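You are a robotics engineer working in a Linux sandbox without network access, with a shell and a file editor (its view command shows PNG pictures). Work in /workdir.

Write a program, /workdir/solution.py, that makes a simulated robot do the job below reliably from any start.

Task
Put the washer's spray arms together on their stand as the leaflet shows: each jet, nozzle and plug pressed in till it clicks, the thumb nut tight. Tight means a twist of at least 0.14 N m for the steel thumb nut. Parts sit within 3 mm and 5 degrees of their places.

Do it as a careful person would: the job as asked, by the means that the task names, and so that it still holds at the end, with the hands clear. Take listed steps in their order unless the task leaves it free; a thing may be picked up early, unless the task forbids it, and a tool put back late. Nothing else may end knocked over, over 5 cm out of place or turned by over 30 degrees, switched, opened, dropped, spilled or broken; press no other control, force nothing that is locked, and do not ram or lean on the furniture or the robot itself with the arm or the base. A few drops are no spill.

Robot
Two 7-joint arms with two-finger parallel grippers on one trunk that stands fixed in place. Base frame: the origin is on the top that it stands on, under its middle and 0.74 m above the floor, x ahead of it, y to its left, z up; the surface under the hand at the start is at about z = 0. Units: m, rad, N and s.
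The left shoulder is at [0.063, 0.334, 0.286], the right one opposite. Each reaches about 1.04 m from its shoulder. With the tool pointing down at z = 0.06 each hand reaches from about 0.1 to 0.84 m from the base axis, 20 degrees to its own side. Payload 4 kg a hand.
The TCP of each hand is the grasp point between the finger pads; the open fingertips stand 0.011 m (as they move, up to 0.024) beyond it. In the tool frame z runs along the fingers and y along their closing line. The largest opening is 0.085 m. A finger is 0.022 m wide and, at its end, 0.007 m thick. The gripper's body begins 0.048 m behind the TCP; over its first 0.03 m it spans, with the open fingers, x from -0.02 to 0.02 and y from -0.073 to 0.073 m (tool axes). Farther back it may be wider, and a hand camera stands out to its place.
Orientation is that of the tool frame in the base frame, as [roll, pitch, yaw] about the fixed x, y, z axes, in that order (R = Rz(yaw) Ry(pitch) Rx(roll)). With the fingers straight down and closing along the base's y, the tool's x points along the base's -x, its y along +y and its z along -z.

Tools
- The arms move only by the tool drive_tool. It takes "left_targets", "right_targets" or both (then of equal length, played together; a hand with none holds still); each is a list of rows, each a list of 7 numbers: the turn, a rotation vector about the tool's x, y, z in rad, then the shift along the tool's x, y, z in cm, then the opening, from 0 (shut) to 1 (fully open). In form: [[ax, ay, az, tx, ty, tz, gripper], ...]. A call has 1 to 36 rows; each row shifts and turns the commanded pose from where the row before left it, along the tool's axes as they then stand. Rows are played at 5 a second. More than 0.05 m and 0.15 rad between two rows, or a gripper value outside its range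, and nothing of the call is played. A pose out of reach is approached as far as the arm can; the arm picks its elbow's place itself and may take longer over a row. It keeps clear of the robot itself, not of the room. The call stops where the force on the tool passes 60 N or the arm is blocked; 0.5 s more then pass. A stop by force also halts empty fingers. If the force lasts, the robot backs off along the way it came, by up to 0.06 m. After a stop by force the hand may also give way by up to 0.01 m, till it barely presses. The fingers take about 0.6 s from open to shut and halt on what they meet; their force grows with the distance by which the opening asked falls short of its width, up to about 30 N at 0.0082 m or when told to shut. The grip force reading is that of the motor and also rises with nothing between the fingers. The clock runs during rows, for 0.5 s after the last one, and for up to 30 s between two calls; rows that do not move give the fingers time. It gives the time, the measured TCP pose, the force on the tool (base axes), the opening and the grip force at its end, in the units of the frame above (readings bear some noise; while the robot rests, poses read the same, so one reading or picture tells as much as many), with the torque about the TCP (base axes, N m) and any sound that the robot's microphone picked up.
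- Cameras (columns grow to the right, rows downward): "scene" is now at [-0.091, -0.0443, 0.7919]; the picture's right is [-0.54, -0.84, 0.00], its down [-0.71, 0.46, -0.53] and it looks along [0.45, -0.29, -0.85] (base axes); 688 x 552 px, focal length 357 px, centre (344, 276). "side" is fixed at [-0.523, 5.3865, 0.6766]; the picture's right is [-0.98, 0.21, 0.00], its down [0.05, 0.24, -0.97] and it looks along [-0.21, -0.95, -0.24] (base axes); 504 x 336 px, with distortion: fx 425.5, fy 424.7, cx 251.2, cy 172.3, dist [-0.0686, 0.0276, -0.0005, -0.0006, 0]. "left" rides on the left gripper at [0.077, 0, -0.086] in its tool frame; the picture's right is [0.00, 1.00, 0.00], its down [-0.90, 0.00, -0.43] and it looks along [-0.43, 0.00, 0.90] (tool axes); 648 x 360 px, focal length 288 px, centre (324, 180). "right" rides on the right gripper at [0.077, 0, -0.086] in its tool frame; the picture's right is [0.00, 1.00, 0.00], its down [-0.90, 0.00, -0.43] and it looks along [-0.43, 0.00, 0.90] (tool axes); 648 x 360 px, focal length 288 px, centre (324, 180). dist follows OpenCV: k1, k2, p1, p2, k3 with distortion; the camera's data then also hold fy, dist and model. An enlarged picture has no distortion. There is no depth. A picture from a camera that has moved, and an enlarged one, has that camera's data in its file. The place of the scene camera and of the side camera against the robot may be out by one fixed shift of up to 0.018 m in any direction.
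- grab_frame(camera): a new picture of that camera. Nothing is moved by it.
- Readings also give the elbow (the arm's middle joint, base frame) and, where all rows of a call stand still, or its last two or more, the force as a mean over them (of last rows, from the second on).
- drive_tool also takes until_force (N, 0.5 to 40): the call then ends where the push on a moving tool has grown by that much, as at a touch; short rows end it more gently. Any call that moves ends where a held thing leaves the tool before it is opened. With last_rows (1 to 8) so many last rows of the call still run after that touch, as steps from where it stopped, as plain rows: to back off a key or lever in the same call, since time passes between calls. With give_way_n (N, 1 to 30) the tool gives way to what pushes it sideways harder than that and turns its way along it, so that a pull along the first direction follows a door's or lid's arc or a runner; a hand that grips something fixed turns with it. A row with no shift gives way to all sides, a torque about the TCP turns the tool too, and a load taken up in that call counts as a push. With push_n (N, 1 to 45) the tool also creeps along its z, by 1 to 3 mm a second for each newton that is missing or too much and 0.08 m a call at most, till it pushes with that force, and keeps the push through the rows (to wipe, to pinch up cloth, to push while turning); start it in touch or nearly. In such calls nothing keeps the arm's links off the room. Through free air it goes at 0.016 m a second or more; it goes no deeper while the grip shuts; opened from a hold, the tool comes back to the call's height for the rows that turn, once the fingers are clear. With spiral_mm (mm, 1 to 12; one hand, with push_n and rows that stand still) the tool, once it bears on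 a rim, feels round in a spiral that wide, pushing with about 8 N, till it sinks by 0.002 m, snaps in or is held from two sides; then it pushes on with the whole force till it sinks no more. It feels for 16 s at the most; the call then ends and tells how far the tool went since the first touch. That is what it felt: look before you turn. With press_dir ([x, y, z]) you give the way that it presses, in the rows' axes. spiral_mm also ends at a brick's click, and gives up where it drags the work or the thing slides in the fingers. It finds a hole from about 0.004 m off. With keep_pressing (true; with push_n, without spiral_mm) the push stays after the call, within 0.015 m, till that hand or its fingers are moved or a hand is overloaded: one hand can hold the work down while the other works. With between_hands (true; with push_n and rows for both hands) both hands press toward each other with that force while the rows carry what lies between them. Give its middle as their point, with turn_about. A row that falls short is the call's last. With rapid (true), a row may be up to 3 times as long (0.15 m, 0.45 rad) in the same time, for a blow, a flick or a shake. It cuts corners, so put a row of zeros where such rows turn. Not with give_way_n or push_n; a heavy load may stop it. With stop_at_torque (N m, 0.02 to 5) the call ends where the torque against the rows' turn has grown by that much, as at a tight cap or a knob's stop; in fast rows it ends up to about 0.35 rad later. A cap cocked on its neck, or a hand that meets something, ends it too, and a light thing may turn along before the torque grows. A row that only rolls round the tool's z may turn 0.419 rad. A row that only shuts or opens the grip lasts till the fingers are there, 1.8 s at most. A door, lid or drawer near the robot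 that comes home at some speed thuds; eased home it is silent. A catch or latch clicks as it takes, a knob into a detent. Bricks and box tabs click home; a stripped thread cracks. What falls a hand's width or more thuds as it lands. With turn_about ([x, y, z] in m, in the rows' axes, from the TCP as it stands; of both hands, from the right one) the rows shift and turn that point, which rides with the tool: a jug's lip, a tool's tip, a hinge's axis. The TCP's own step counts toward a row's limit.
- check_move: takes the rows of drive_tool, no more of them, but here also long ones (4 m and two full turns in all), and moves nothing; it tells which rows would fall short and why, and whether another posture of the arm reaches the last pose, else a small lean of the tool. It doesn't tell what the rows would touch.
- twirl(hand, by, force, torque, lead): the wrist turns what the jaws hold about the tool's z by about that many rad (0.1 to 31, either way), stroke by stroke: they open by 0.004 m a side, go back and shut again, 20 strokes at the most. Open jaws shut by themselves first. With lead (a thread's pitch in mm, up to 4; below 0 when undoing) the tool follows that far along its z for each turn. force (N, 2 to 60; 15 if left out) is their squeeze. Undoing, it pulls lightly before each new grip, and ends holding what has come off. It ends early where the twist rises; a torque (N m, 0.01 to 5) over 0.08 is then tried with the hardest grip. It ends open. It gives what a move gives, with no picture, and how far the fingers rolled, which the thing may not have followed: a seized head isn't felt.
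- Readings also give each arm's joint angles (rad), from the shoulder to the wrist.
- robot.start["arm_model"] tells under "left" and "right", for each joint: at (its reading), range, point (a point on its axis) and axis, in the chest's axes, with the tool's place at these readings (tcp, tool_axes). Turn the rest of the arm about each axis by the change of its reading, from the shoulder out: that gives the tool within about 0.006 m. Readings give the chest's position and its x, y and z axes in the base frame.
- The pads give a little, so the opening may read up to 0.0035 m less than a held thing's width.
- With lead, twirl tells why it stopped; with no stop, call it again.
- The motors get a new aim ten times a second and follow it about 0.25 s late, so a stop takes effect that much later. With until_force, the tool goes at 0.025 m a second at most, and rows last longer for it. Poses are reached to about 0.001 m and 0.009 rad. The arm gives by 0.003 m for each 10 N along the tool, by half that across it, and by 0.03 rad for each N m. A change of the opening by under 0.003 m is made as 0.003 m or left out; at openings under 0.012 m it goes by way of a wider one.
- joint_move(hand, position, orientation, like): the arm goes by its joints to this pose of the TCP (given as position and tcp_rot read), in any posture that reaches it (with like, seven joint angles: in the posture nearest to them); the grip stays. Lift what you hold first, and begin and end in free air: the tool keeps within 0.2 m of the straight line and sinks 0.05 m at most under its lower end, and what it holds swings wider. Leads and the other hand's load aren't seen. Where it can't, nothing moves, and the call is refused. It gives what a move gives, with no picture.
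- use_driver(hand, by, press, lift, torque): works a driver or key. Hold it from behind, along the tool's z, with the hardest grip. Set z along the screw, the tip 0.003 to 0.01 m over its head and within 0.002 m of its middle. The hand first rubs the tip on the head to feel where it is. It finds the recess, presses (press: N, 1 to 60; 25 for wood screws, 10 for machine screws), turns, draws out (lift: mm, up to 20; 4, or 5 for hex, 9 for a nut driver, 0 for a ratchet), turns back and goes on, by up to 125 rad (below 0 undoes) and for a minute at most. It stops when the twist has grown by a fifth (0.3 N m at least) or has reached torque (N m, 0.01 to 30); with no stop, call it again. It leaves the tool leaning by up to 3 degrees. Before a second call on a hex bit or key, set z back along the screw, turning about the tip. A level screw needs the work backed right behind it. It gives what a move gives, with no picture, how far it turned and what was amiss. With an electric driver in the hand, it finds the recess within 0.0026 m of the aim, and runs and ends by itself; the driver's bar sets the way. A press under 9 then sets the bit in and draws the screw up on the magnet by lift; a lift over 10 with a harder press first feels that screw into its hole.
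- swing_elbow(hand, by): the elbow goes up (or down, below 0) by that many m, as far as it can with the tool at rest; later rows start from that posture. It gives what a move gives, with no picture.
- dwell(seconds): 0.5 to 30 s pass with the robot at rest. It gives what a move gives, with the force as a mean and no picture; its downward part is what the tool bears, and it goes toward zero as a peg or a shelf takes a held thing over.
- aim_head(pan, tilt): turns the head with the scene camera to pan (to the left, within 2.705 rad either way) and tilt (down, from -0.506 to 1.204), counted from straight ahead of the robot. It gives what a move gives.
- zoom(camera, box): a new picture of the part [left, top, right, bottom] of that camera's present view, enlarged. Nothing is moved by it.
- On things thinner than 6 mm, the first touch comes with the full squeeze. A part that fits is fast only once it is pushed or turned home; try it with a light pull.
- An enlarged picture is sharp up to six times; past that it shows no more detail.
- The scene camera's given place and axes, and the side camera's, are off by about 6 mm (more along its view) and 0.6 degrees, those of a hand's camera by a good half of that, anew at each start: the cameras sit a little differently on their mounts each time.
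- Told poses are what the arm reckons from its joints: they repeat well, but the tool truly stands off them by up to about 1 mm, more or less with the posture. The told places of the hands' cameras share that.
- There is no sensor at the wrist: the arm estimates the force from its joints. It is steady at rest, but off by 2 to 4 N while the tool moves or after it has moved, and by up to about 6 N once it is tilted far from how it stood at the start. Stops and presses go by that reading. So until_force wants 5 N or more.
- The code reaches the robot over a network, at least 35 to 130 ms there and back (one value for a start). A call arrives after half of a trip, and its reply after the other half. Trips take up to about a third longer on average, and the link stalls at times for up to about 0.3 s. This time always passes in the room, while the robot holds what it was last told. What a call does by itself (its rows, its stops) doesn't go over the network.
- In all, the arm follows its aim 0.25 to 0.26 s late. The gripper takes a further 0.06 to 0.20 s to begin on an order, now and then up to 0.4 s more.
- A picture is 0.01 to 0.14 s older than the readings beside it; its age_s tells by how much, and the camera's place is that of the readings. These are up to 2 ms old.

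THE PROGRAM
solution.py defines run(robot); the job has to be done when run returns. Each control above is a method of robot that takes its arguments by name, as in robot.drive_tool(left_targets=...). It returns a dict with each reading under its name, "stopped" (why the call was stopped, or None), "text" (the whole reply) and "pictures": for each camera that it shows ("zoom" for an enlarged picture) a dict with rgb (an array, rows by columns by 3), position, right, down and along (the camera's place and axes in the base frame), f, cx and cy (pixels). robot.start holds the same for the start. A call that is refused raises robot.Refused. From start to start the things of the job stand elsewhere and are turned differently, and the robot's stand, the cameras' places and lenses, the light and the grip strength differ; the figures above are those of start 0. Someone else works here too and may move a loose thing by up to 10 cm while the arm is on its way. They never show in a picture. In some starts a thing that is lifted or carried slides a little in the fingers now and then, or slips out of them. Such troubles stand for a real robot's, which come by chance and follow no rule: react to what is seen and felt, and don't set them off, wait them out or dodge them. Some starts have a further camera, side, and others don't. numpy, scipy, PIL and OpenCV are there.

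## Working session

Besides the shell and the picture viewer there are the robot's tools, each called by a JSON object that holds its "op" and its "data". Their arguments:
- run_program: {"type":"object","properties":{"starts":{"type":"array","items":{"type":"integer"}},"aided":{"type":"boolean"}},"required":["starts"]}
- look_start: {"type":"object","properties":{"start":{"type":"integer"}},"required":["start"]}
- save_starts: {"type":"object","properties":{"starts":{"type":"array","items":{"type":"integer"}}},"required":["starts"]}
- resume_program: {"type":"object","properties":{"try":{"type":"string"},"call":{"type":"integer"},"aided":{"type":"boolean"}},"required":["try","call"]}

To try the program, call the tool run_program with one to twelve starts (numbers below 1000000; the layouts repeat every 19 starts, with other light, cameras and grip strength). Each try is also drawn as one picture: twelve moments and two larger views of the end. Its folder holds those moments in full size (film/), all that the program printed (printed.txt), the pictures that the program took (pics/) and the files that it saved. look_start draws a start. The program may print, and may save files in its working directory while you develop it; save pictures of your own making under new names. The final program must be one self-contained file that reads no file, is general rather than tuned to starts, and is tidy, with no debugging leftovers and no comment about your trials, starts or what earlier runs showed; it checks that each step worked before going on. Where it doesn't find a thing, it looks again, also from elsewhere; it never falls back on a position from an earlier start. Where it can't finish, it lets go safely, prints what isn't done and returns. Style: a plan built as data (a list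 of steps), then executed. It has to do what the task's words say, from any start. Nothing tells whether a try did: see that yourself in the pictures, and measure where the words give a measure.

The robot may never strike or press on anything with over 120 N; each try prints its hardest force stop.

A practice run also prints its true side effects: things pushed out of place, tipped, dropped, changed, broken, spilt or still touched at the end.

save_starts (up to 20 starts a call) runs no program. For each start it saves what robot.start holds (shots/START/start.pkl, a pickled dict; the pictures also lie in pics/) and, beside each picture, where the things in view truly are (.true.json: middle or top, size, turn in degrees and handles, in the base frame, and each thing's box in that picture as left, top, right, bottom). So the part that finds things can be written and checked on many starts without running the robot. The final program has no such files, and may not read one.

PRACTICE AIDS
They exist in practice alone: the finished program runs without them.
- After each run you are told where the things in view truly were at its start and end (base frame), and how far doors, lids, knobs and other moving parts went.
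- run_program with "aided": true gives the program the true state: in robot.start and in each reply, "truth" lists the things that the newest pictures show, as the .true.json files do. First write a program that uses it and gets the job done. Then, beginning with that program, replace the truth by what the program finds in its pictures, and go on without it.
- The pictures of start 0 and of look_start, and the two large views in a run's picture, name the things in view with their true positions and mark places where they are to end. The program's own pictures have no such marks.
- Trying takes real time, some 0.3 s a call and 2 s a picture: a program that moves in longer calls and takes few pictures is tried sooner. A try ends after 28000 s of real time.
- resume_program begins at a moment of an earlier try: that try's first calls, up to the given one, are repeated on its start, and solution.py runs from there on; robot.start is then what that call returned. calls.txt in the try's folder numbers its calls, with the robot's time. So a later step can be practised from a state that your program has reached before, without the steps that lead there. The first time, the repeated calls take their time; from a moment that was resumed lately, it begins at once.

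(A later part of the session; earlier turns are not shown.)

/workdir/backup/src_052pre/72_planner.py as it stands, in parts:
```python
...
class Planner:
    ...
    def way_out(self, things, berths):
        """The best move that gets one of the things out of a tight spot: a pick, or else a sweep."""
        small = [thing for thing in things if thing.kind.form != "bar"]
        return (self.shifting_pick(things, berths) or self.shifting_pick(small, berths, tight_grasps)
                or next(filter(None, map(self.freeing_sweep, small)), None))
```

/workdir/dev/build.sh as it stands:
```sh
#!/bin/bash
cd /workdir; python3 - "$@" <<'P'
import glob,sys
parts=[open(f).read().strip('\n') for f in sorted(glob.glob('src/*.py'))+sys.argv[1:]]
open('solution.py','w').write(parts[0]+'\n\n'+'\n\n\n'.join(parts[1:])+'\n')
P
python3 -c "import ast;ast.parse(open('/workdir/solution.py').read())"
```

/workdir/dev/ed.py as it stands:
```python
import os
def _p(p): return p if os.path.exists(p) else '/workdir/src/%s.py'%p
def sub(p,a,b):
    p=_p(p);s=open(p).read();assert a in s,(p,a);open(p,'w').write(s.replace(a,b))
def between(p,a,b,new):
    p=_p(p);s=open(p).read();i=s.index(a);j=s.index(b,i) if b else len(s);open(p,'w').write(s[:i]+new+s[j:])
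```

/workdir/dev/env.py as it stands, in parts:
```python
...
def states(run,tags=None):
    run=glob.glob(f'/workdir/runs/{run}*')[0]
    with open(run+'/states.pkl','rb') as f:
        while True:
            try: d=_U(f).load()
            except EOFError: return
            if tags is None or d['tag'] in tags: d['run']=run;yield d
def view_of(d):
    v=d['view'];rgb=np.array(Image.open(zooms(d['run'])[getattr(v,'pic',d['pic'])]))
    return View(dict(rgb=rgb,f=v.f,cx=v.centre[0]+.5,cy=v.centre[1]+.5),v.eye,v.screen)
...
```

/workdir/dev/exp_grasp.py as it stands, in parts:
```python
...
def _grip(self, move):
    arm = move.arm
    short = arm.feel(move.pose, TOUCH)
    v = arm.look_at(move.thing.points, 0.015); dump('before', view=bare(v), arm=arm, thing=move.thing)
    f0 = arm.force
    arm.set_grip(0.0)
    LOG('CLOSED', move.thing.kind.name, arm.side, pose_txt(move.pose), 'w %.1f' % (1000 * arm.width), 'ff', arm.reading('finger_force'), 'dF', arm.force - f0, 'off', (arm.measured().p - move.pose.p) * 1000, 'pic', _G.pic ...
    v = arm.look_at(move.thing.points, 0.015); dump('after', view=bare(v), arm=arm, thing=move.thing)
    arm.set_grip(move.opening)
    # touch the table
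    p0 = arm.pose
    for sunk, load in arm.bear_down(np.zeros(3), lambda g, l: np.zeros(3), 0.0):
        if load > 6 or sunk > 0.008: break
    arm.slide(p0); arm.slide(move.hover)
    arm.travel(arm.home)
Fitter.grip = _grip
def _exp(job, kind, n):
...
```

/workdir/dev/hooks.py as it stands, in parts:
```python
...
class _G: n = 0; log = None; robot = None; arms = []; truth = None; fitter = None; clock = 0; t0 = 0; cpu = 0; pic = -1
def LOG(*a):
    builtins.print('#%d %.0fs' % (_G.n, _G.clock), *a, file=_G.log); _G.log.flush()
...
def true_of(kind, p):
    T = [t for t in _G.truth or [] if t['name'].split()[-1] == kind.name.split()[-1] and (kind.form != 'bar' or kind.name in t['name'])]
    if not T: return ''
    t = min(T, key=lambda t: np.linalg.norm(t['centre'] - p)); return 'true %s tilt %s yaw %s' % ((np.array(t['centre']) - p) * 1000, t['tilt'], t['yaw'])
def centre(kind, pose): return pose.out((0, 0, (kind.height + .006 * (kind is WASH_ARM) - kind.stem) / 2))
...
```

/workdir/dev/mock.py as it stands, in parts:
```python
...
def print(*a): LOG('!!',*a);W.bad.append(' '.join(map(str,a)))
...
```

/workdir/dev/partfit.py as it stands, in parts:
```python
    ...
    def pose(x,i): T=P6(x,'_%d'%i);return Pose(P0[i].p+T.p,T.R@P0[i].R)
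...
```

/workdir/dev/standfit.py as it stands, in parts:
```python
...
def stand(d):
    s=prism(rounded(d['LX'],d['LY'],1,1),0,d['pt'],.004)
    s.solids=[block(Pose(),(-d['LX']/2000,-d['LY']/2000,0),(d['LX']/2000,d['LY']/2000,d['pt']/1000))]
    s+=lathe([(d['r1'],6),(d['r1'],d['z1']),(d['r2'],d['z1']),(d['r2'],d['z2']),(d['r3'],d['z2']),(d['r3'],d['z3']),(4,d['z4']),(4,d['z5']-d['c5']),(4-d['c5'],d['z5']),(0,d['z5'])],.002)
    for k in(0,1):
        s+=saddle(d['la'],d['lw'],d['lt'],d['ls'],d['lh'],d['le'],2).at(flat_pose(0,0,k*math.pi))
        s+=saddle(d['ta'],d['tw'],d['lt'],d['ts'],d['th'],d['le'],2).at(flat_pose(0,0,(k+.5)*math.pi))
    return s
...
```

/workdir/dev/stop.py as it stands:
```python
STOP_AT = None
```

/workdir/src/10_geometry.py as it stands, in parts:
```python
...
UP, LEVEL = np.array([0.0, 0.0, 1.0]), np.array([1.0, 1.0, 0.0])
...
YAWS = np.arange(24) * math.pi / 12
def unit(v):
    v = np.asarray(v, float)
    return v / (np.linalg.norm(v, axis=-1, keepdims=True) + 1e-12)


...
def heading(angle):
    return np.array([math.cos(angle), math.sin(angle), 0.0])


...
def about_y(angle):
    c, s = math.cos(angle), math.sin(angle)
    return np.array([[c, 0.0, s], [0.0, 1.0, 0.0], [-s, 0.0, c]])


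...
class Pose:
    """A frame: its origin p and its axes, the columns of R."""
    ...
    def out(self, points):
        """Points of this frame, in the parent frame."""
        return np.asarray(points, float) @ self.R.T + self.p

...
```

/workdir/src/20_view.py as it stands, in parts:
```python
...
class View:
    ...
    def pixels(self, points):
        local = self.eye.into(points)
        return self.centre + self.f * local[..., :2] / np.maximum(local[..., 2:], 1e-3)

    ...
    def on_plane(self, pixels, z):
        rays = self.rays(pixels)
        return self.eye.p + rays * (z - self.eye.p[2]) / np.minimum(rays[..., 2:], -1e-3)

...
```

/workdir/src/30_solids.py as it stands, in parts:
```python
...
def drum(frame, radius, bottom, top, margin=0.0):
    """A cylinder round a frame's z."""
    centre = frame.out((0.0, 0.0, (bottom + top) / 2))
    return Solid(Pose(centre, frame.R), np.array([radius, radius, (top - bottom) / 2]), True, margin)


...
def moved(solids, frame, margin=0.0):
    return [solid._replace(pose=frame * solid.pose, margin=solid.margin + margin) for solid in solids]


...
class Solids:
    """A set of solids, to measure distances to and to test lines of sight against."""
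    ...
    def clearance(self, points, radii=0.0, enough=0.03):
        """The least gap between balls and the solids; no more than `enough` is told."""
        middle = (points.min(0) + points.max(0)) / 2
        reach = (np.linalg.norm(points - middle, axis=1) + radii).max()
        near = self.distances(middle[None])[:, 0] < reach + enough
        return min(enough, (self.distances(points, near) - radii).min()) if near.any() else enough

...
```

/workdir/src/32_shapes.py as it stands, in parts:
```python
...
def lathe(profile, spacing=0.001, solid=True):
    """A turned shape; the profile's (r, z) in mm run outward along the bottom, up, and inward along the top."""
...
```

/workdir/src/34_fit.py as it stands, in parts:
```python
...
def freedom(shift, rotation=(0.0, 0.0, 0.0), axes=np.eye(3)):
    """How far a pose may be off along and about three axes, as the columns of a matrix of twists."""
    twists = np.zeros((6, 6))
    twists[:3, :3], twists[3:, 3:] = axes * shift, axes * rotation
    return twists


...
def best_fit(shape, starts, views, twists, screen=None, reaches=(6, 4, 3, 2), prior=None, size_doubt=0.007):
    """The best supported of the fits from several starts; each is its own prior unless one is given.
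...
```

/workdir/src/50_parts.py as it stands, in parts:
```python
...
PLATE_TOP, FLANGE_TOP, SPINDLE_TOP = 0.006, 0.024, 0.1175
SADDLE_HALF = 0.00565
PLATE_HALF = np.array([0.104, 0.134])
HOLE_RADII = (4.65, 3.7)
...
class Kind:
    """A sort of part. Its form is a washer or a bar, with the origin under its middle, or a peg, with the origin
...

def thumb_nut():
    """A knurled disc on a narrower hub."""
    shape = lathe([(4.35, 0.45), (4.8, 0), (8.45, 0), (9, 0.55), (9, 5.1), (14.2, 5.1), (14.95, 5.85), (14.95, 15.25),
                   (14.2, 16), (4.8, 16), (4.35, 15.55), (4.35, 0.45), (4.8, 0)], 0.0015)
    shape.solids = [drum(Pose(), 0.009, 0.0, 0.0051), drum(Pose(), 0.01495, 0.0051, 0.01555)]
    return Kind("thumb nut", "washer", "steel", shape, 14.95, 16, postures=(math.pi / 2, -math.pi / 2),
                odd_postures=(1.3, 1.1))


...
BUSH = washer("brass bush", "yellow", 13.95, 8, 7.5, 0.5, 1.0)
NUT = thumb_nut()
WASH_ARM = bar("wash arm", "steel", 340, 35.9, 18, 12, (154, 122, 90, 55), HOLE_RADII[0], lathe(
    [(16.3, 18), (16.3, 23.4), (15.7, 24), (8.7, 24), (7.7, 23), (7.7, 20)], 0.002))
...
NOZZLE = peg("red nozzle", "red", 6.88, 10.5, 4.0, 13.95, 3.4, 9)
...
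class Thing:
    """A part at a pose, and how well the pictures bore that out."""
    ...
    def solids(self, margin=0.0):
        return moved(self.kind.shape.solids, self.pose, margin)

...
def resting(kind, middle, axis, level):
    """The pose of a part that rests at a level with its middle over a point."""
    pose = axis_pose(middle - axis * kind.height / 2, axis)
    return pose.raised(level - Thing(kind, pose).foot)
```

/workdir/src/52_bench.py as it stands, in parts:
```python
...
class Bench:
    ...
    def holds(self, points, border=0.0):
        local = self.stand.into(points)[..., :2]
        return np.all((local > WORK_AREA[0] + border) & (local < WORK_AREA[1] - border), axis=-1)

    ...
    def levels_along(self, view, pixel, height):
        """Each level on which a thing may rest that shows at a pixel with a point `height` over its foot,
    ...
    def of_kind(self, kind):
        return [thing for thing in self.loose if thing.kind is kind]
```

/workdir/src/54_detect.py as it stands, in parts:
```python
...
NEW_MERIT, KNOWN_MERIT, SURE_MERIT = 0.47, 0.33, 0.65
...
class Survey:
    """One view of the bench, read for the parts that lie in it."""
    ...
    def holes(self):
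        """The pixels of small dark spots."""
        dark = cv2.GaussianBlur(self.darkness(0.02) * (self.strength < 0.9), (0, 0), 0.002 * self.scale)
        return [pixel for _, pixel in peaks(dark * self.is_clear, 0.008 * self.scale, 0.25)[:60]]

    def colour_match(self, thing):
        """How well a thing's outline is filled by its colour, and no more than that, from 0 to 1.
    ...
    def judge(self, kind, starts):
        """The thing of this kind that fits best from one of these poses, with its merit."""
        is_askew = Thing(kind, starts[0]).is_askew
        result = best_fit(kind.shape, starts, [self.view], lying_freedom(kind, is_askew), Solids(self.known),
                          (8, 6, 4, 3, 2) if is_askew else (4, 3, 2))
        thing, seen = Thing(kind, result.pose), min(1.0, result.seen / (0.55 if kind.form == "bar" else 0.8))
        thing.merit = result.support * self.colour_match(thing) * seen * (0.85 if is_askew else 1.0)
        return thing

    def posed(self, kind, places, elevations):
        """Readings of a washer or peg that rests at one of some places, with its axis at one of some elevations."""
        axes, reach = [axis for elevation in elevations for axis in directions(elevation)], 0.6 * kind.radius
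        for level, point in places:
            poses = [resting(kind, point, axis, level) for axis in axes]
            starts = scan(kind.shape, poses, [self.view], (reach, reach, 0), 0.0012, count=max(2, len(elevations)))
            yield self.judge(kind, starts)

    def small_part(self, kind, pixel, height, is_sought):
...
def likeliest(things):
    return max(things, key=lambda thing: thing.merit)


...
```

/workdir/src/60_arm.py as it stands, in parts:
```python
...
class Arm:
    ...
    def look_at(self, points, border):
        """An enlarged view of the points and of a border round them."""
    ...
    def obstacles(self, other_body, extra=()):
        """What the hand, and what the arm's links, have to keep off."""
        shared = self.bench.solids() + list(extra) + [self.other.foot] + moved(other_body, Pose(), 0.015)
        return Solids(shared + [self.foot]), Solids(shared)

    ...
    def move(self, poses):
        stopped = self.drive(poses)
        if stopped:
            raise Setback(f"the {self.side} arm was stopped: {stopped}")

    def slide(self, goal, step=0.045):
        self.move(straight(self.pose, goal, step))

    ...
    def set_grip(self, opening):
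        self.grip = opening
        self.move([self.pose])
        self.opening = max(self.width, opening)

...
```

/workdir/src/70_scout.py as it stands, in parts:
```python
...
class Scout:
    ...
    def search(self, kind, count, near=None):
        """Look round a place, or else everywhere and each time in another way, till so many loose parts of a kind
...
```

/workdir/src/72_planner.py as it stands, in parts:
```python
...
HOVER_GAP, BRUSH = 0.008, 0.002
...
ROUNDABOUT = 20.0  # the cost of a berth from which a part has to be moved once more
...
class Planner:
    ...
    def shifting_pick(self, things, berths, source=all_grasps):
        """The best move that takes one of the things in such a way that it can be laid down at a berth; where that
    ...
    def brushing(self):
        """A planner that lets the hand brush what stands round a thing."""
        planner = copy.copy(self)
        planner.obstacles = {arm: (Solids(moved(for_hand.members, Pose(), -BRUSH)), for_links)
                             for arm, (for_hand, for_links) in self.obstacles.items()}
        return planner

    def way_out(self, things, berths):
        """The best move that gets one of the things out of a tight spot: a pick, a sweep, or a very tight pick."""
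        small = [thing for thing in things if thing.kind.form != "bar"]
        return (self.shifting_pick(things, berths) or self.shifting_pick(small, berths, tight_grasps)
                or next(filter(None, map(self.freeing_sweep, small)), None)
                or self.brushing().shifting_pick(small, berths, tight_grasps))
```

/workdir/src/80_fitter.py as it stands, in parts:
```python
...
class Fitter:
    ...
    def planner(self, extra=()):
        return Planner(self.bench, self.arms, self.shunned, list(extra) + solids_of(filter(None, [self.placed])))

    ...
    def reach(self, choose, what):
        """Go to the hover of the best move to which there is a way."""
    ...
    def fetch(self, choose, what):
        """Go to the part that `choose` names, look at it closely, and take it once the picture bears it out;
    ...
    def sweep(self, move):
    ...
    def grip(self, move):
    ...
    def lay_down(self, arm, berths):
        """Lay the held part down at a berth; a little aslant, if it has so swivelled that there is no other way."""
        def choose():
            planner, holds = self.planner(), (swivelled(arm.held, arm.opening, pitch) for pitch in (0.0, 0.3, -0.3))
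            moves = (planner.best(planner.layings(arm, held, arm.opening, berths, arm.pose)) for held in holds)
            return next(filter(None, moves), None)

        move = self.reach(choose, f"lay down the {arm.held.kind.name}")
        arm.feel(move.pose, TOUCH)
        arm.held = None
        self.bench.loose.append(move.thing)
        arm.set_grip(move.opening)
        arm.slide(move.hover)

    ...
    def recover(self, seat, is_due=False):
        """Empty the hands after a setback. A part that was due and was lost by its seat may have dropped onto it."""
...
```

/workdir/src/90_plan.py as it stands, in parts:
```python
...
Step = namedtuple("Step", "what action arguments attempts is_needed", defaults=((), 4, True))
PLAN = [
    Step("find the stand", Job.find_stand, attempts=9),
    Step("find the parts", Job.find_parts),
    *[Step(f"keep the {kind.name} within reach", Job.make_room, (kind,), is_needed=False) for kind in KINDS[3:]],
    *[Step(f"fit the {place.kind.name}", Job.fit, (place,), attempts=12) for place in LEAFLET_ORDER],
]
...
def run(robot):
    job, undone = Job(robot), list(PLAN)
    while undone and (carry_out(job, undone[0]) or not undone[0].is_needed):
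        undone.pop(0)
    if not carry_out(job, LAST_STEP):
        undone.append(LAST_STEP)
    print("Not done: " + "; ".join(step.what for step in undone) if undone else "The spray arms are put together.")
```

```bash
cd /workdir && sed -n 48,119p src/34_fit.py && cat > /tmp/e.py <<'E'
exec(open('dev/ed.py').read())
sub('50_parts','''    return Kind("thumb nut", "washer", "steel", shape, 14.95, 16, postures=(math.pi / 2, -math.pi / 2),
                odd_postures=(1.3, 1.1))''','''    return Kind("thumb nut", "washer", "steel", shape, 14.95, 16, postures=(math.pi / 2,), odd_postures=(1.3, 1.1))''')
E
python3 /tmp/e.py; cat > /tmp/d2.py <<'E'
exec(open('dev/env.py').read())
RIM=lathe([(6,16),(4.8,16),(4.35,15.55),(4.35,14)],0.0005,solid=False);RIM.cones=[]
def rim(view,p,S):
    r=best_fit(RIM,[Pose(p)],[view],freedom((.0003,.0003,0)),None,(3,2),Pose(p));return r.support
def probe(run,sel):
    for d in states(run,('survey',)):
        v=d['view'];pic=getattr(v,'pic',d['pic'])
        T=[x for x in d['truth'] or [] if 'nut' in x['name']]
        b=d['bench'];near=b.of_kind(NUT)
        if not sel(d,pic): continue
        c=np.array(T[0]['centre']) if T else near[0].middle if near else None
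        if c is None: continue
        view=view_of(d);px=view.pixels(c)
        if not view.holds(px[None],20)[0]: continue
        S=Survey(view,b);H=[h for h in S.holes() if np.linalg.norm(h-px)<.016*S.scale]
        R=[t for h in H for t in S.posed(NUT,b.levels_along(view,h,NUT.height),[math.pi/2])]
        if not R: continue
        t=likeliest(R)
        if t.merit<.4: continue
        disc=t.pose.out((0,0,.0105));q=view.on_plane(view.pixels(disc),disc[2]-.0051)
        p2=np.array([*q[:2],t.pose.p[2]])
        a,o=rim(view,t.pose.p,S),rim(view,p2,S)
        print(run[:3],run[9:],pic,'tilt',T and T[0]['tilt'],'d %.2f st %.2f m %.2f rim %.2f other %.2f'%(np.linalg.norm(view.eye.p-c),unit(view.eye.p-c)[2],t.merit,a,o),'FLIP' if o>a+.2 else '',flush=True)
if sys.argv[1]=='a':
    probe('052_start42',lambda d,p:p==22 or 26<=p<=30);probe('052_start38',lambda d,p:p in(20,44) or 26<=p<=32)
else:
    for s in range(31,42): probe('050_start%d'%s,lambda d,p:d['focus'] is not None and d['focus'].kind is NUT)
E
python3 /tmp/d2.py a > /tmp/a.txt & python3 /tmp/d2.py b; wait; cat /tmp/a.txt
```

```text
    """The pose near `pose` in which the shapes lie best on their views' edges; `sights` pairs shapes and views.
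    Also tells the share of the edges that were found, the share that was in view and how much of each twist it took."""
    now = start or pose
    state = np.linalg.lstsq(twists, np.concatenate([now.p - pose.p, turn_of(now.R @ pose.R.T)]), rcond=None)[0]
    for reach in reaches:
        rows, seen = [], 0.0
        for shape, view in sights:
            points, pixels, normals, weights, share = visible_edges(shape, now, view, screen)
            seen = max(seen, share)
            if len(points) < 4:
                continue
            motions = twists[:3].T[:, None] + np.cross(twists[3:].T[:, None], points - now.p)
            slopes = np.einsum("kni,ni->nk", view.pixels(points + 0.01 * motions) - pixels, normals) / 0.01
            noise = math.hypot(0.4, 0.00006 / view.pixel_size(points.mean(0)))
            rows.append((slopes, *edge_candidates(view, pixels, normals, reach), weights,
                         np.full(len(points), noise), np.full(len(points), 1 / (1 + weights.sum() / 60))))
        if not rows:
            return Fit(now, 0.0, 0.0, state)
        slopes, places, strengths, weights, noise, thinning = (np.concatenate(column) for column in zip(*rows))
        step, every = np.zeros(len(state)), np.arange(len(slopes))
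        for width in np.geomspace(0.6 * reach, 0.3 * reach, 4):
            misses = places - (slopes @ step)[:, None]
            merits = strengths * np.exp(-0.5 * (misses / np.maximum(width, 1.5 * noise)[:, None]) ** 2)
            best = merits.argmax(1)
            trust = merits[every, best] * weights * thinning / noise ** 2
            knowledge = slopes.T @ (slopes * trust[:, None]) + np.eye(len(state))
            step = np.linalg.solve(knowledge, slopes.T @ (trust * places[every, best]) - state)
        state += step
        now = twisted(pose, twists @ state)
    support = float(merits[every, best] @ weights / weights.sum())
    return Fit(now, support, seen, state)


def lattice(reach, step, axes=np.eye(3)):
    """Shifts on a grid that reaches so far along each of three axes."""
    ticks_along = [step * np.arange(-math.floor(r / step + 0.5), math.floor(r / step + 0.5) + 1) for r in reach]
    return np.stack(np.meshgrid(*ticks_along), -1).reshape(-1, 3) @ axes.T


def scan(shape, poses, views, reach, step, screen=None, axes=np.eye(3), count=1):
    """The few of the poses, each shifted over a grid, whose edges agree best with the views', best first."""
    shifts, found = lattice(reach, step, axes), []
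    for pose in poses:
        scores, total = np.zeros(len(shifts)), 1e-9
        for view in views:
            points, _, normals, weights, _ = visible_edges(shape, pose, view, screen)
            if len(points) < 4:
                continue
            stride = math.ceil(len(points) / 200)
            points, normals, weights = points[::stride], normals[::stride], stride * weights[::stride]
            field, scale = view.edge_field(step / view.pixel_size(points.mean(0)))
            pixels = (view.pixels(points + shifts[:, None]) + 0.5) * scale - 0.5
            doubled = np.column_stack([normals[:, 0] ** 2 - normals[:, 1] ** 2, 2 * normals[:, 0] * normals[:, 1]])
            scores += np.einsum("kni,ni->k", view.sample(field, pixels, cv2.BORDER_CONSTANT), doubled * weights[:, None])
            total += weights.sum()
        for _ in range(count):
            best = scores.argmax()
            found.append((scores[best] / total, pose.shifted(shifts[best])))
            scores[np.linalg.norm(shifts - shifts[best], axis=1) < 2.5 * step] = -1e9
    return [pose for _, pose in sorted(found, key=lambda entry: -entry[0])[:count]]


def best_fit(shape, starts, views, twists, screen=None, reaches=(6, 4, 3, 2), prior=None, size_doubt=0.007):
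    """The best supported of the fits from several starts; each is its own prior unless one is given.
    How large a shape looks tells little of its distance, so a shift along the line of sight is fitted and left out."""
    sights, fits = [(shape, view) for view in views], []
    for start in starts:
        blur = np.concatenate([size_doubt * (start.p - views[0].eye.p), np.zeros(3)])
        result = fit(sights, prior or start, np.column_stack([twists, blur]), screen, start, reaches)
        fits.append(result._replace(pose=result.pose.shifted(-blur[:3] * result.state[-1])))
    return max(fits, key=lambda result: result.support * math.sqrt(min(result.seen, 0.5))
               * math.exp(-0.02 * result.state @ result.state if prior else 0.0))
050 31 119 tilt [] d 0.15 st 0.76 m 0.69 rim 0.76 other 0.14 
050 31 120 tilt [] d 0.16 st 0.88 m 0.67 rim 0.66 other 0.24 
050 32 149 tilt [] d 0.16 st 0.77 m 0.72 rim 0.74 other 0.27 
050 32 150 tilt [] d 0.16 st 0.88 m 0.66 rim 0.66 other 0.27 
050 33 151 tilt [] d 0.15 st 0.76 m 0.68 rim 0.75 other 0.16 
050 33 152 tilt [] d 0.15 st 0.87 m 0.64 rim 0.64 other 0.15 
050 34 110 tilt [] d 0.16 st 0.99 m 0.55 rim 0.71 other 0.72 
050 34 111 tilt [] d 0.15 st 0.87 m 0.66 rim 0.70 other 0.24 
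050 35 115 tilt [] d 0.16 st 0.88 m 0.61 rim 0.63 other 0.23 
050 36 118 tilt [] d 0.16 st 0.88 m 0.60 rim 0.65 other 0.24 
050 37 119 tilt [] d 0.17 st 0.96 m 0.56 rim 0.62 other 0.24 
050 37 120 tilt [] d 0.16 st 0.88 m 0.69 rim 0.60 other 0.23 
050 39 131 tilt [] d 0.16 st 0.88 m 0.61 rim 0.64 other 0.24 
050 40 124 tilt [] d 0.16 st 0.89 m 0.63 rim 0.71 other 0.32 
050 41 117 tilt [] d 0.17 st 0.88 m 0.67 rim 0.61 other 0.24 
052 42 22 tilt 0 d 0.15 st 0.61 m 0.79 rim 0.86 other 0.17 
052 42 26 tilt 180 d 0.35 st 0.99 m 0.68 rim 0.66 other 0.67 
052 42 27 tilt 180 d 0.35 st 0.99 m 0.71 rim 0.77 other 0.77 
052 42 28 tilt 180 d 0.45 st 0.99 m 0.71 rim 0.81 other 0.81 
052 42 29 tilt 180 d 0.45 st 0.99 m 0.70 rim 0.71 other 0.72 
052 42 30 tilt 180 d 0.15 st 0.62 m 0.67 rim 0.45 other 0.76 FLIP
052 38 20 tilt 0 d 0.16 st 0.61 m 0.80 rim 0.87 other 0.26 
052 38 26 tilt 180 d 0.37 st 0.98 m 0.63 rim 0.84 other 0.84 
052 38 27 tilt 180 d 0.37 st 0.98 m 0.60 rim 0.87 other 0.87 
052 38 28 tilt 180 d 0.38 st 0.66 m 0.49 rim 0.56 other 0.87 FLIP
052 38 29 tilt 180 d 0.38 st 0.66 m 0.59 rim 0.55 other 0.89 FLIP
052 38 30 tilt 180 d 0.46 st 0.99 m 0.67 rim 0.87 other 0.88 
052 38 31 tilt 180 d 0.46 st 0.99 m 0.69 rim 0.86 other 0.86 
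052 38 32 tilt 180 d 0.16 st 0.61 m 0.46 rim 0.50 other 0.89 FLIP
052 38 44 tilt 0 d 0.17 st 0.88 m 0.67 rim 0.63 other 0.28 
```

```bash
cd /workdir && cat > /tmp/e.py <<'E'
exec(open('dev/ed.py').read())
sub('50_parts','NUT = thumb_nut()\n','NUT, NUT_MOUTH = thumb_nut(), lathe([(6, 0), (4.8, 0), (4.35, -0.45), (4.35, -2)], 0.0005)\n')
sub('50_parts','''def thumb_nut():
    """A knurled disc on a narrower hub."""
    shape = lathe([(4.35, 0.45), (4.8, 0), (8.45, 0), (9, 0.55), (9, 5.1), (14.2, 5.1), (14.95, 5.85), (14.95, 15.25),
                   (14.2, 16), (4.8, 16), (4.35, 15.55), (4.35, 0.45), (4.8, 0)], 0.0015)
    shape.solids = [drum(Pose(), 0.009, 0.0, 0.0051), drum(Pose(), 0.01495, 0.0051, 0.01555)]
''','''def thumb_nut():
    """A knurled disc on a narrower hub."""
    shape = lathe([(4.35, 0.45), (4.8, 0), (8.45, 0), (9, 0.55), (9, 5.1), (14.2, 5.1), (14.95, 5.85), (14.95, 15.25),
                   (14.2, 16), (4.8, 16), (4.35, 15.55), (4.35, 0.45), (4.8, 0)], 0.0015)
    shape.solids = [drum(Pose(), 0.009, 0.0, NUT_HUB), drum(Pose(), 0.01495, NUT_HUB, 0.01555)]
''')
sub('50_parts','SADDLE_HALF = 0.00565\n','SADDLE_HALF, NUT_HUB = 0.00565, 0.0051\n')
sub('54_detect','''        thing.merit = result.support * self.colour_match(thing) * seen * (0.85 if is_askew else 1.0)
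        return thing
''','''        thing.merit = result.support * self.colour_match(thing) * seen * (0.85 if is_askew else 1.0)
        return self.which_way_up(thing) if kind is NUT and not is_askew and thing.merit > KNOWN_MERIT else thing

    def which_way_up(self, nut):
        """An upturned nut has much the same outline, but its hole shows in another place within that."""
        disc, top = nut.pose.out([(0.0, 0.0, (NUT_HUB + NUT.height) / 2), (0.0, 0.0, NUT.height)])
        other_top = np.array([*self.view.on_plane(self.view.pixels(disc), disc[2] - NUT_HUB)[:2], top[2]])
        upright, upturned = (best_fit(NUT_MOUTH, [Pose(place)], [self.view], freedom((0.0003, 0.0003, 0.0)), None, (3, 2))
                             for place in (top, other_top))
        return Thing(NUT, Pose(other_top, about_y(math.pi)), nut.merit) if upturned.support > upright.support + 0.2 else nut
''')
sub('72_planner','''        planner.obstacles = {arm: (Solids(moved(for_hand.members, Pose(), -BRUSH)), for_links)
                             for arm, (for_hand, for_links) in self.obstacles.items()}
''','''        planner.obstacles = {
            arm: (Solids([solid._replace(margin=solid.margin / 2 - BRUSH) for solid in for_hand.members]), for_links)
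            for arm, (for_hand, for_links) in self.obstacles.items()}
''')
sub('72_planner','''a pick, a sweep, or a very tight pick."""''','''a pick, or else a sweep."""''')
sub('72_planner','''                or next(filter(None, map(self.freeing_sweep, small)), None)
                or self.brushing().shifting_pick(small, berths, tight_grasps))
''','''                or self.brushing().shifting_pick(small, berths, tight_grasps)
                or next(filter(None, map(self.freeing_sweep, small)), None))
''')
sub('80_fitter','''        """Lay the held part down at a berth; a little aslant, if it has so swivelled that there is no other way."""''',
'''        """Lay the held part down at a berth; a little aslant, if it has so swivelled that there is no other way.
        A nut that goes by way of its rim is taken again at once, for it shows poorly then."""''')
sub('80_fitter','''        arm.set_grip(move.opening)
        arm.slide(move.hover)

    def take(''','''        arm.set_grip(move.opening)
        arm.slide(move.hover)
        if move.thing.kind is NUT and move.thing.is_lying:
            flat = [(cost, berth) for cost, berth in berths if not berth.is_lying]
            pick = self.reach(lambda: self.planner().shifting_pick([move.thing], flat), "turn the thumb nut over")
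            self.lay_down(self.grip(pick), flat)

    def take(''')
E
python3 /tmp/e.py; cat > dev/exp.py <<'E'
# experiment: turn the nut over, forget it, find it and take it; lay a nozzle by the other arm's foot
def _snap(arm, thing, tag):
    v = arm.look_at(thing.points, 0.015); LOG('SNAP', tag, _G.pic, true_of(thing.kind, centre(thing.kind, thing.pose)))
def _flip(job):
    f = job.fitter; b = f.bench; seat = job.seat = next(s for s in job.seats.values() if s.kind is NUT)
    B = f.planner().berths(seat, b.of_kind(NUT)[0].middle)
    rim = [(c - ROUNDABOUT, t) for c, t in B if t.is_lying]
    over = [(c, Thing(NUT, t.pose * Pose((0, 0, NUT.height), about_y(math.pi)))) for c, t in B if not t.is_lying]
    arm = f.fetch(lambda: f.planner().shifting_pick(b.of_kind(NUT), rim), 'nut')
    f.lay_down(arm, rim + [(c + 9, t) for c, t in over]); _snap(arm, b.loose[-1], 'snap')
    t = b.loose.pop(); job.scout.search(NUT, 1, t.middle); LOG('SEEN', [(x.merit, x.axis) for x in b.of_kind(NUT)])
    arm = f.take(seat); LOG('TAKEN'); f.lay_down(arm, B); _snap(arm, b.loose[-1], 'snap')
def _foot(job):
    f = job.fitter; b = f.bench; seat = job.seat = next(s for s in job.seats.values() if s.kind is NOZZLE)
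    f.recover(seat)
    foot = min((a.foot.pose.p for a in job.arms), key=lambda p: np.linalg.norm(p - b.stand.p))
    for r in (0.066, 0.062):
        berths = [(0.0, Thing(NOZZLE, resting(NOZZLE, foot * LEVEL + r * heading(a), heading(a + s), 0.0))) for a in YAWS for s in (1.57, -1.57)]
        S = Solids(b.solids()); berths = [x for x in berths if S.clearance(x[1].points) > 0.01 and b.holds(x[1].middle, 0.05)]
        plain = f.planner
        if not f.planner().brushing().shifting_pick(b.of_kind(NOZZLE), berths): LOG('NO BERTH', r); break
        f.planner = lambda extra=(): plain(extra).brushing()
        arm = f.fetch(lambda: f.planner().shifting_pick(b.of_kind(NOZZLE), berths), 'nozzle')
        f.lay_down(arm, berths); f.planner = plain; t = b.loose.pop(); _snap(arm, t, 'snap'); n = len(b.of_kind(NOZZLE))
        job.scout.search(NOZZLE, n + 1, t.middle); LOG('FOUND', len(b.of_kind(NOZZLE)) - n)
        B = f.planner().berths(seat, t.middle)
        near = lambda: [x for x in b.of_kind(NOZZLE) if np.linalg.norm(x.middle - t.middle) < .1]
        f.lay_down(f.fetch(lambda: f.planner().way_out(near(), B), 'it'), B)
PLAN[2:] = [Step('flip', _flip, (), 1, False), Step('foot', _foot, (), 1, False)]
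E
dev/build.sh dev/hooks.py dev/stop.py dev/exp.py
```

```text
(no output)
```

{"op": "run_program", "data": {"starts": [42,35], "aided": true}}

```text
start 42: the program ran to its end; ended at 374 s after 127 calls; force stops 0; side effects: none; picture: runs/053_start42/film.png
truly, at the start (base frame, m): bearing ring middle [0.566, 0.299, 0.005], turned -34.0 degrees; wide wash arm middle [0.17, 0.15, 0.012], turned 173.0 degrees; spacer sleeve middle [0.323, -0.238, 0.011], turned -90.0 degrees; narrow rinse arm middle [0.286, -0.294, 0.008], turned -94.0 degrees; brass bush middle [0.409, -0.36, 0.004], turned 130.0 degrees; steel thumb nut middle [0.292, -0.441, 0.008], turned -17.0 degrees; red rinse nozzle middle [0.109, -0.216, 0.007], turned 45.0 degrees; red rinse nozzle middle [0.241, -0.229, 0.007], turned -128.0 degrees; blue wash jet middle [0.138, -0.019, 0.009], turned -3.0 degrees; blue wash jet middle [0.424, 0.246, 0.009], turned -11.0 degrees; blue wash jet middle [0.124, 0.221, 0.009], turned -39.0 degrees; orange wash jet middle [0.318, -0.02, 0.015], turned -21.0 degrees; orange wash jet middle [0.355, 0.331, 0.009], turned 11.0 degrees; black end plug middle [0.229, 0.435, 0.009], turned -33.0 degrees; black end plug middle [0.356, 0.409, 0.009], turned -57.0 degrees; leaflet middle [0.543, -0.002, 0.133], turned -97.0 degrees
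truly, at the end (base frame, m): 
#27 counts [1, 1, 1, 1, 1, 4, 2, 2, 4, 4] 2
#116 foot: there is no way to lay down the red nozzle
#127 The spray arms are put together.

start 35: the program ran to its end; ended at 210 s after 85 calls; force stops 0; side effects: none; picture: runs/053_start35/film.png
truly, at the start (base frame, m): bearing ring middle [0.109, 0.235, 0.005], turned -45.0 degrees; wide wash arm middle [0.172, -0.111, 0.012], turned 83.0 degrees; spacer sleeve middle [0.542, -0.199, 0.011], turned -29.0 degrees; narrow rinse arm middle [0.269, -0.374, 0.008], turned -115.0 degrees; brass bush middle [0.379, -0.524, 0.004], turned 14.0 degrees; steel thumb nut middle [0.593, -0.486, 0.008], turned -99.0 degrees; red rinse nozzle middle [0.436, -0.348, 0.007], turned 110.0 degrees; red rinse nozzle middle [0.423, -0.284, 0.013], turned 12.0 degrees; red rinse nozzle middle [0.549, -0.282, 0.007], turned -1.0 degrees; red rinse nozzle middle [0.481, -0.393, 0.007], turned -113.0 degrees; blue wash jet middle [0.416, 0.323, 0.009], turned -68.0 degrees; blue wash jet middle [0.147, 0.093, 0.009], turned 125.0 degrees; blue wash jet middle [0.671, 0.124, 0.009], turned 68.0 degrees; blue wash jet middle [0.521, -0.04, 0.009], turned 134.0 degrees; orange wash jet middle [0.336, -0.227, 0.015], turned -12.0 degrees; orange wash jet middle [0.431, 0.125, 0.009], turned 105.0 degrees
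truly, at the end (base frame, m): bearing ring middle [0.109, 0.235, 0.005], turned -45.0 degrees; wide wash arm middle [0.172, -0.111, 0.012], turned 83.0 degrees; spacer sleeve middle [0.542, -0.199, 0.011], turned -29.0 degrees; narrow rinse arm middle [0.269, -0.374, 0.008], turned -115.0 degrees; brass bush middle [0.379, -0.524, 0.004], turned 14.0 degrees; steel thumb nut middle [0.624, -0.429, 0.015], turned -30.0 degrees; red rinse nozzle middle [0.436, -0.348, 0.007], turned 110.0 degrees; red rinse nozzle middle [0.42, 0.042, 0.007], turned 29.0 degrees; red rinse nozzle middle [0.549, -0.282, 0.007], turned -1.0 degrees; red rinse nozzle middle [0.481, -0.393, 0.007], turned -113.0 degrees; blue wash jet middle [0.416, 0.323, 0.009], turned -68.0 degrees; blue wash jet middle [0.147, 0.093, 0.009], turned 125.0 degrees; blue wash jet middle [0.671, 0.124, 0.009], turned 68.0 degrees; blue wash jet middle [0.521, -0.04, 0.009], turned 134.0 degrees; orange wash jet middle [0.336, -0.227, 0.015], turned -12.0 degrees; orange wash jet middle [0.431, 0.125, 0.009], turned 105.0 degrees
#33 counts [1, 1, 1, 1, 1, 1, 2, 2, 4, 4] 2
#60 flip: there is no way to turn the thumb nut over
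#75 foot: there is no way to lay down the red nozzle
#85 The spray arms are put together.
```

```bash
cd /workdir && for s in 42 35; do awk '/STEP flip/{p=1} p' runs/053_start$s/log.txt | grep -v 'survey pic.*boards 2 $' | grep -v -e travel -e berths | cut -c1-130; echo; done
```

```text
#37 111s STEP flip  real 117 cpu 45
#42 142s   survey pic 20 2.7s loose 18 boards 2 ['m0.77 [2.1 1.7 0.1] true [-0.1 -1.7 -0.2] tilt 0 yaw -17.0']
#42 142s  search thumb nut 4 [ 0.3 -0.4  0. ]
#51 196s  search thumb nut 4 [ 0.3 -0.4  0. ]
#60 230s  feel short 1.3 F [-0.5  0.3  0.4] w 40.4
#62 232s  gripped thumb nut -0.52 cost 0.73 w 29.2
#66 244s  feel short 0.3 F [-0.9 -1.4 -0.2] w 29.2
#75 270s  feel short 0.6 F [0.  0.  3.6] w 40.4
#77 272s  gripped thumb nut -0.52 cost 1.17 w 30.0
#81 286s  feel short 0.5 F [-0.4 -0.8  1.2] w 30.0
#83 288s  laid down [ 290. -280.    8.]
#83 288s  laid down [ 290. -280.    8.]
#84 288s SNAP snap 29 true [0.3 0.6 0. ] tilt 180 yaw -37.0
#84 288s  search thumb nut 1 [ 0.6 -0.3  0. ]
#87 293s SEEN [(0.793011697557607, array([-0., -0.,  1.])), (0.7885632006545594, array([-0., -0.,  1.])), (0.7877948602050763, arr
#91 307s   survey pic 32 2.6s loose 23 boards 2 ['m0.52 [ 1.9  0.9 -1.7] true [-1.4 -0.6  2.5] tilt 180 yaw -37.0']
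#95 314s  feel short 0.7 F [-0.1  1.1  1.2] w 42.8
#97 316s  gripped thumb nut 0.00 cost 0.00 w 29.6
#97 316s TAKEN
#100 320s  feel short 0.6 F [-0.4  2.1  0.3] w 29.6
#102 322s  laid down [ 290. -280.    8.]
#103 322s SNAP snap 33 
#103 322s STEP foot  real 346 cpu 122
#109 339s   survey pic 34 1.6s loose 23 boards 2 ['m0.89 [-0.1 -0.7  0.3] ']
#113 345s  feel short 0.4 F [0.3 0.  0.4] w 35.2
#115 348s  gripped red nozzle -0.27 cost 0.92 w 22.8
#116 349s !! foot: there is no way to lay down the red nozzle
#116 349s STEP take the hands away  real 369 cpu 130
#122 363s  feel short 0.4 F [-1.2 -0.4  0.9] w 22.8
#124 364s  laid down [  10.  -320.     6.9]
#127 374s !! The spray arms are put together.
#127 374s END real 391 cpu 136

#42 97s STEP flip  real 113 cpu 46
#49 121s   survey pic 22 2.4s loose 19 boards 2 ['m0.74 [-0.1 -1.3  0.4] true [-0.7  1.7 -0.3] tilt 0 yaw -99.0', 'm0.74 [-0.1 -1.
#52 128s  feel short 0.5 F [ 0.7  2.1 -0.7] w 40.5
#54 131s  gripped thumb nut -0.52 cost 0.52 w 29.5
#58 145s  feel short 0.7 F [-2.2  0.2  4.2] w 29.3
#60 146s !! flip: there is no way to turn the thumb nut over
#60 146s STEP foot  real 164 cpu 57
#68 179s   survey pic 23 1.0s loose 19 boards 2 ['m0.90 [1.  2.1 0.1] true [-1.  -0.9  0.2] tilt 90 yaw 12.0']
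#72 186s  feel short 0.3 F [0.4 1.5 1.4] w 30.5
#74 188s  gripped red nozzle 0.27 cost 1.31 w 22.7
#75 189s !! foot: there is no way to lay down the red nozzle
#75 189s STEP take the hands away  real 207 cpu 72
#81 202s  feel short 0.6 F [-0.9  0.2  1.2] w 22.7
#83 204s  laid down [ 50.  200.    6.9]
#85 210s !! The spray arms are put together.
#85 210s END real 230 cpu 75
```

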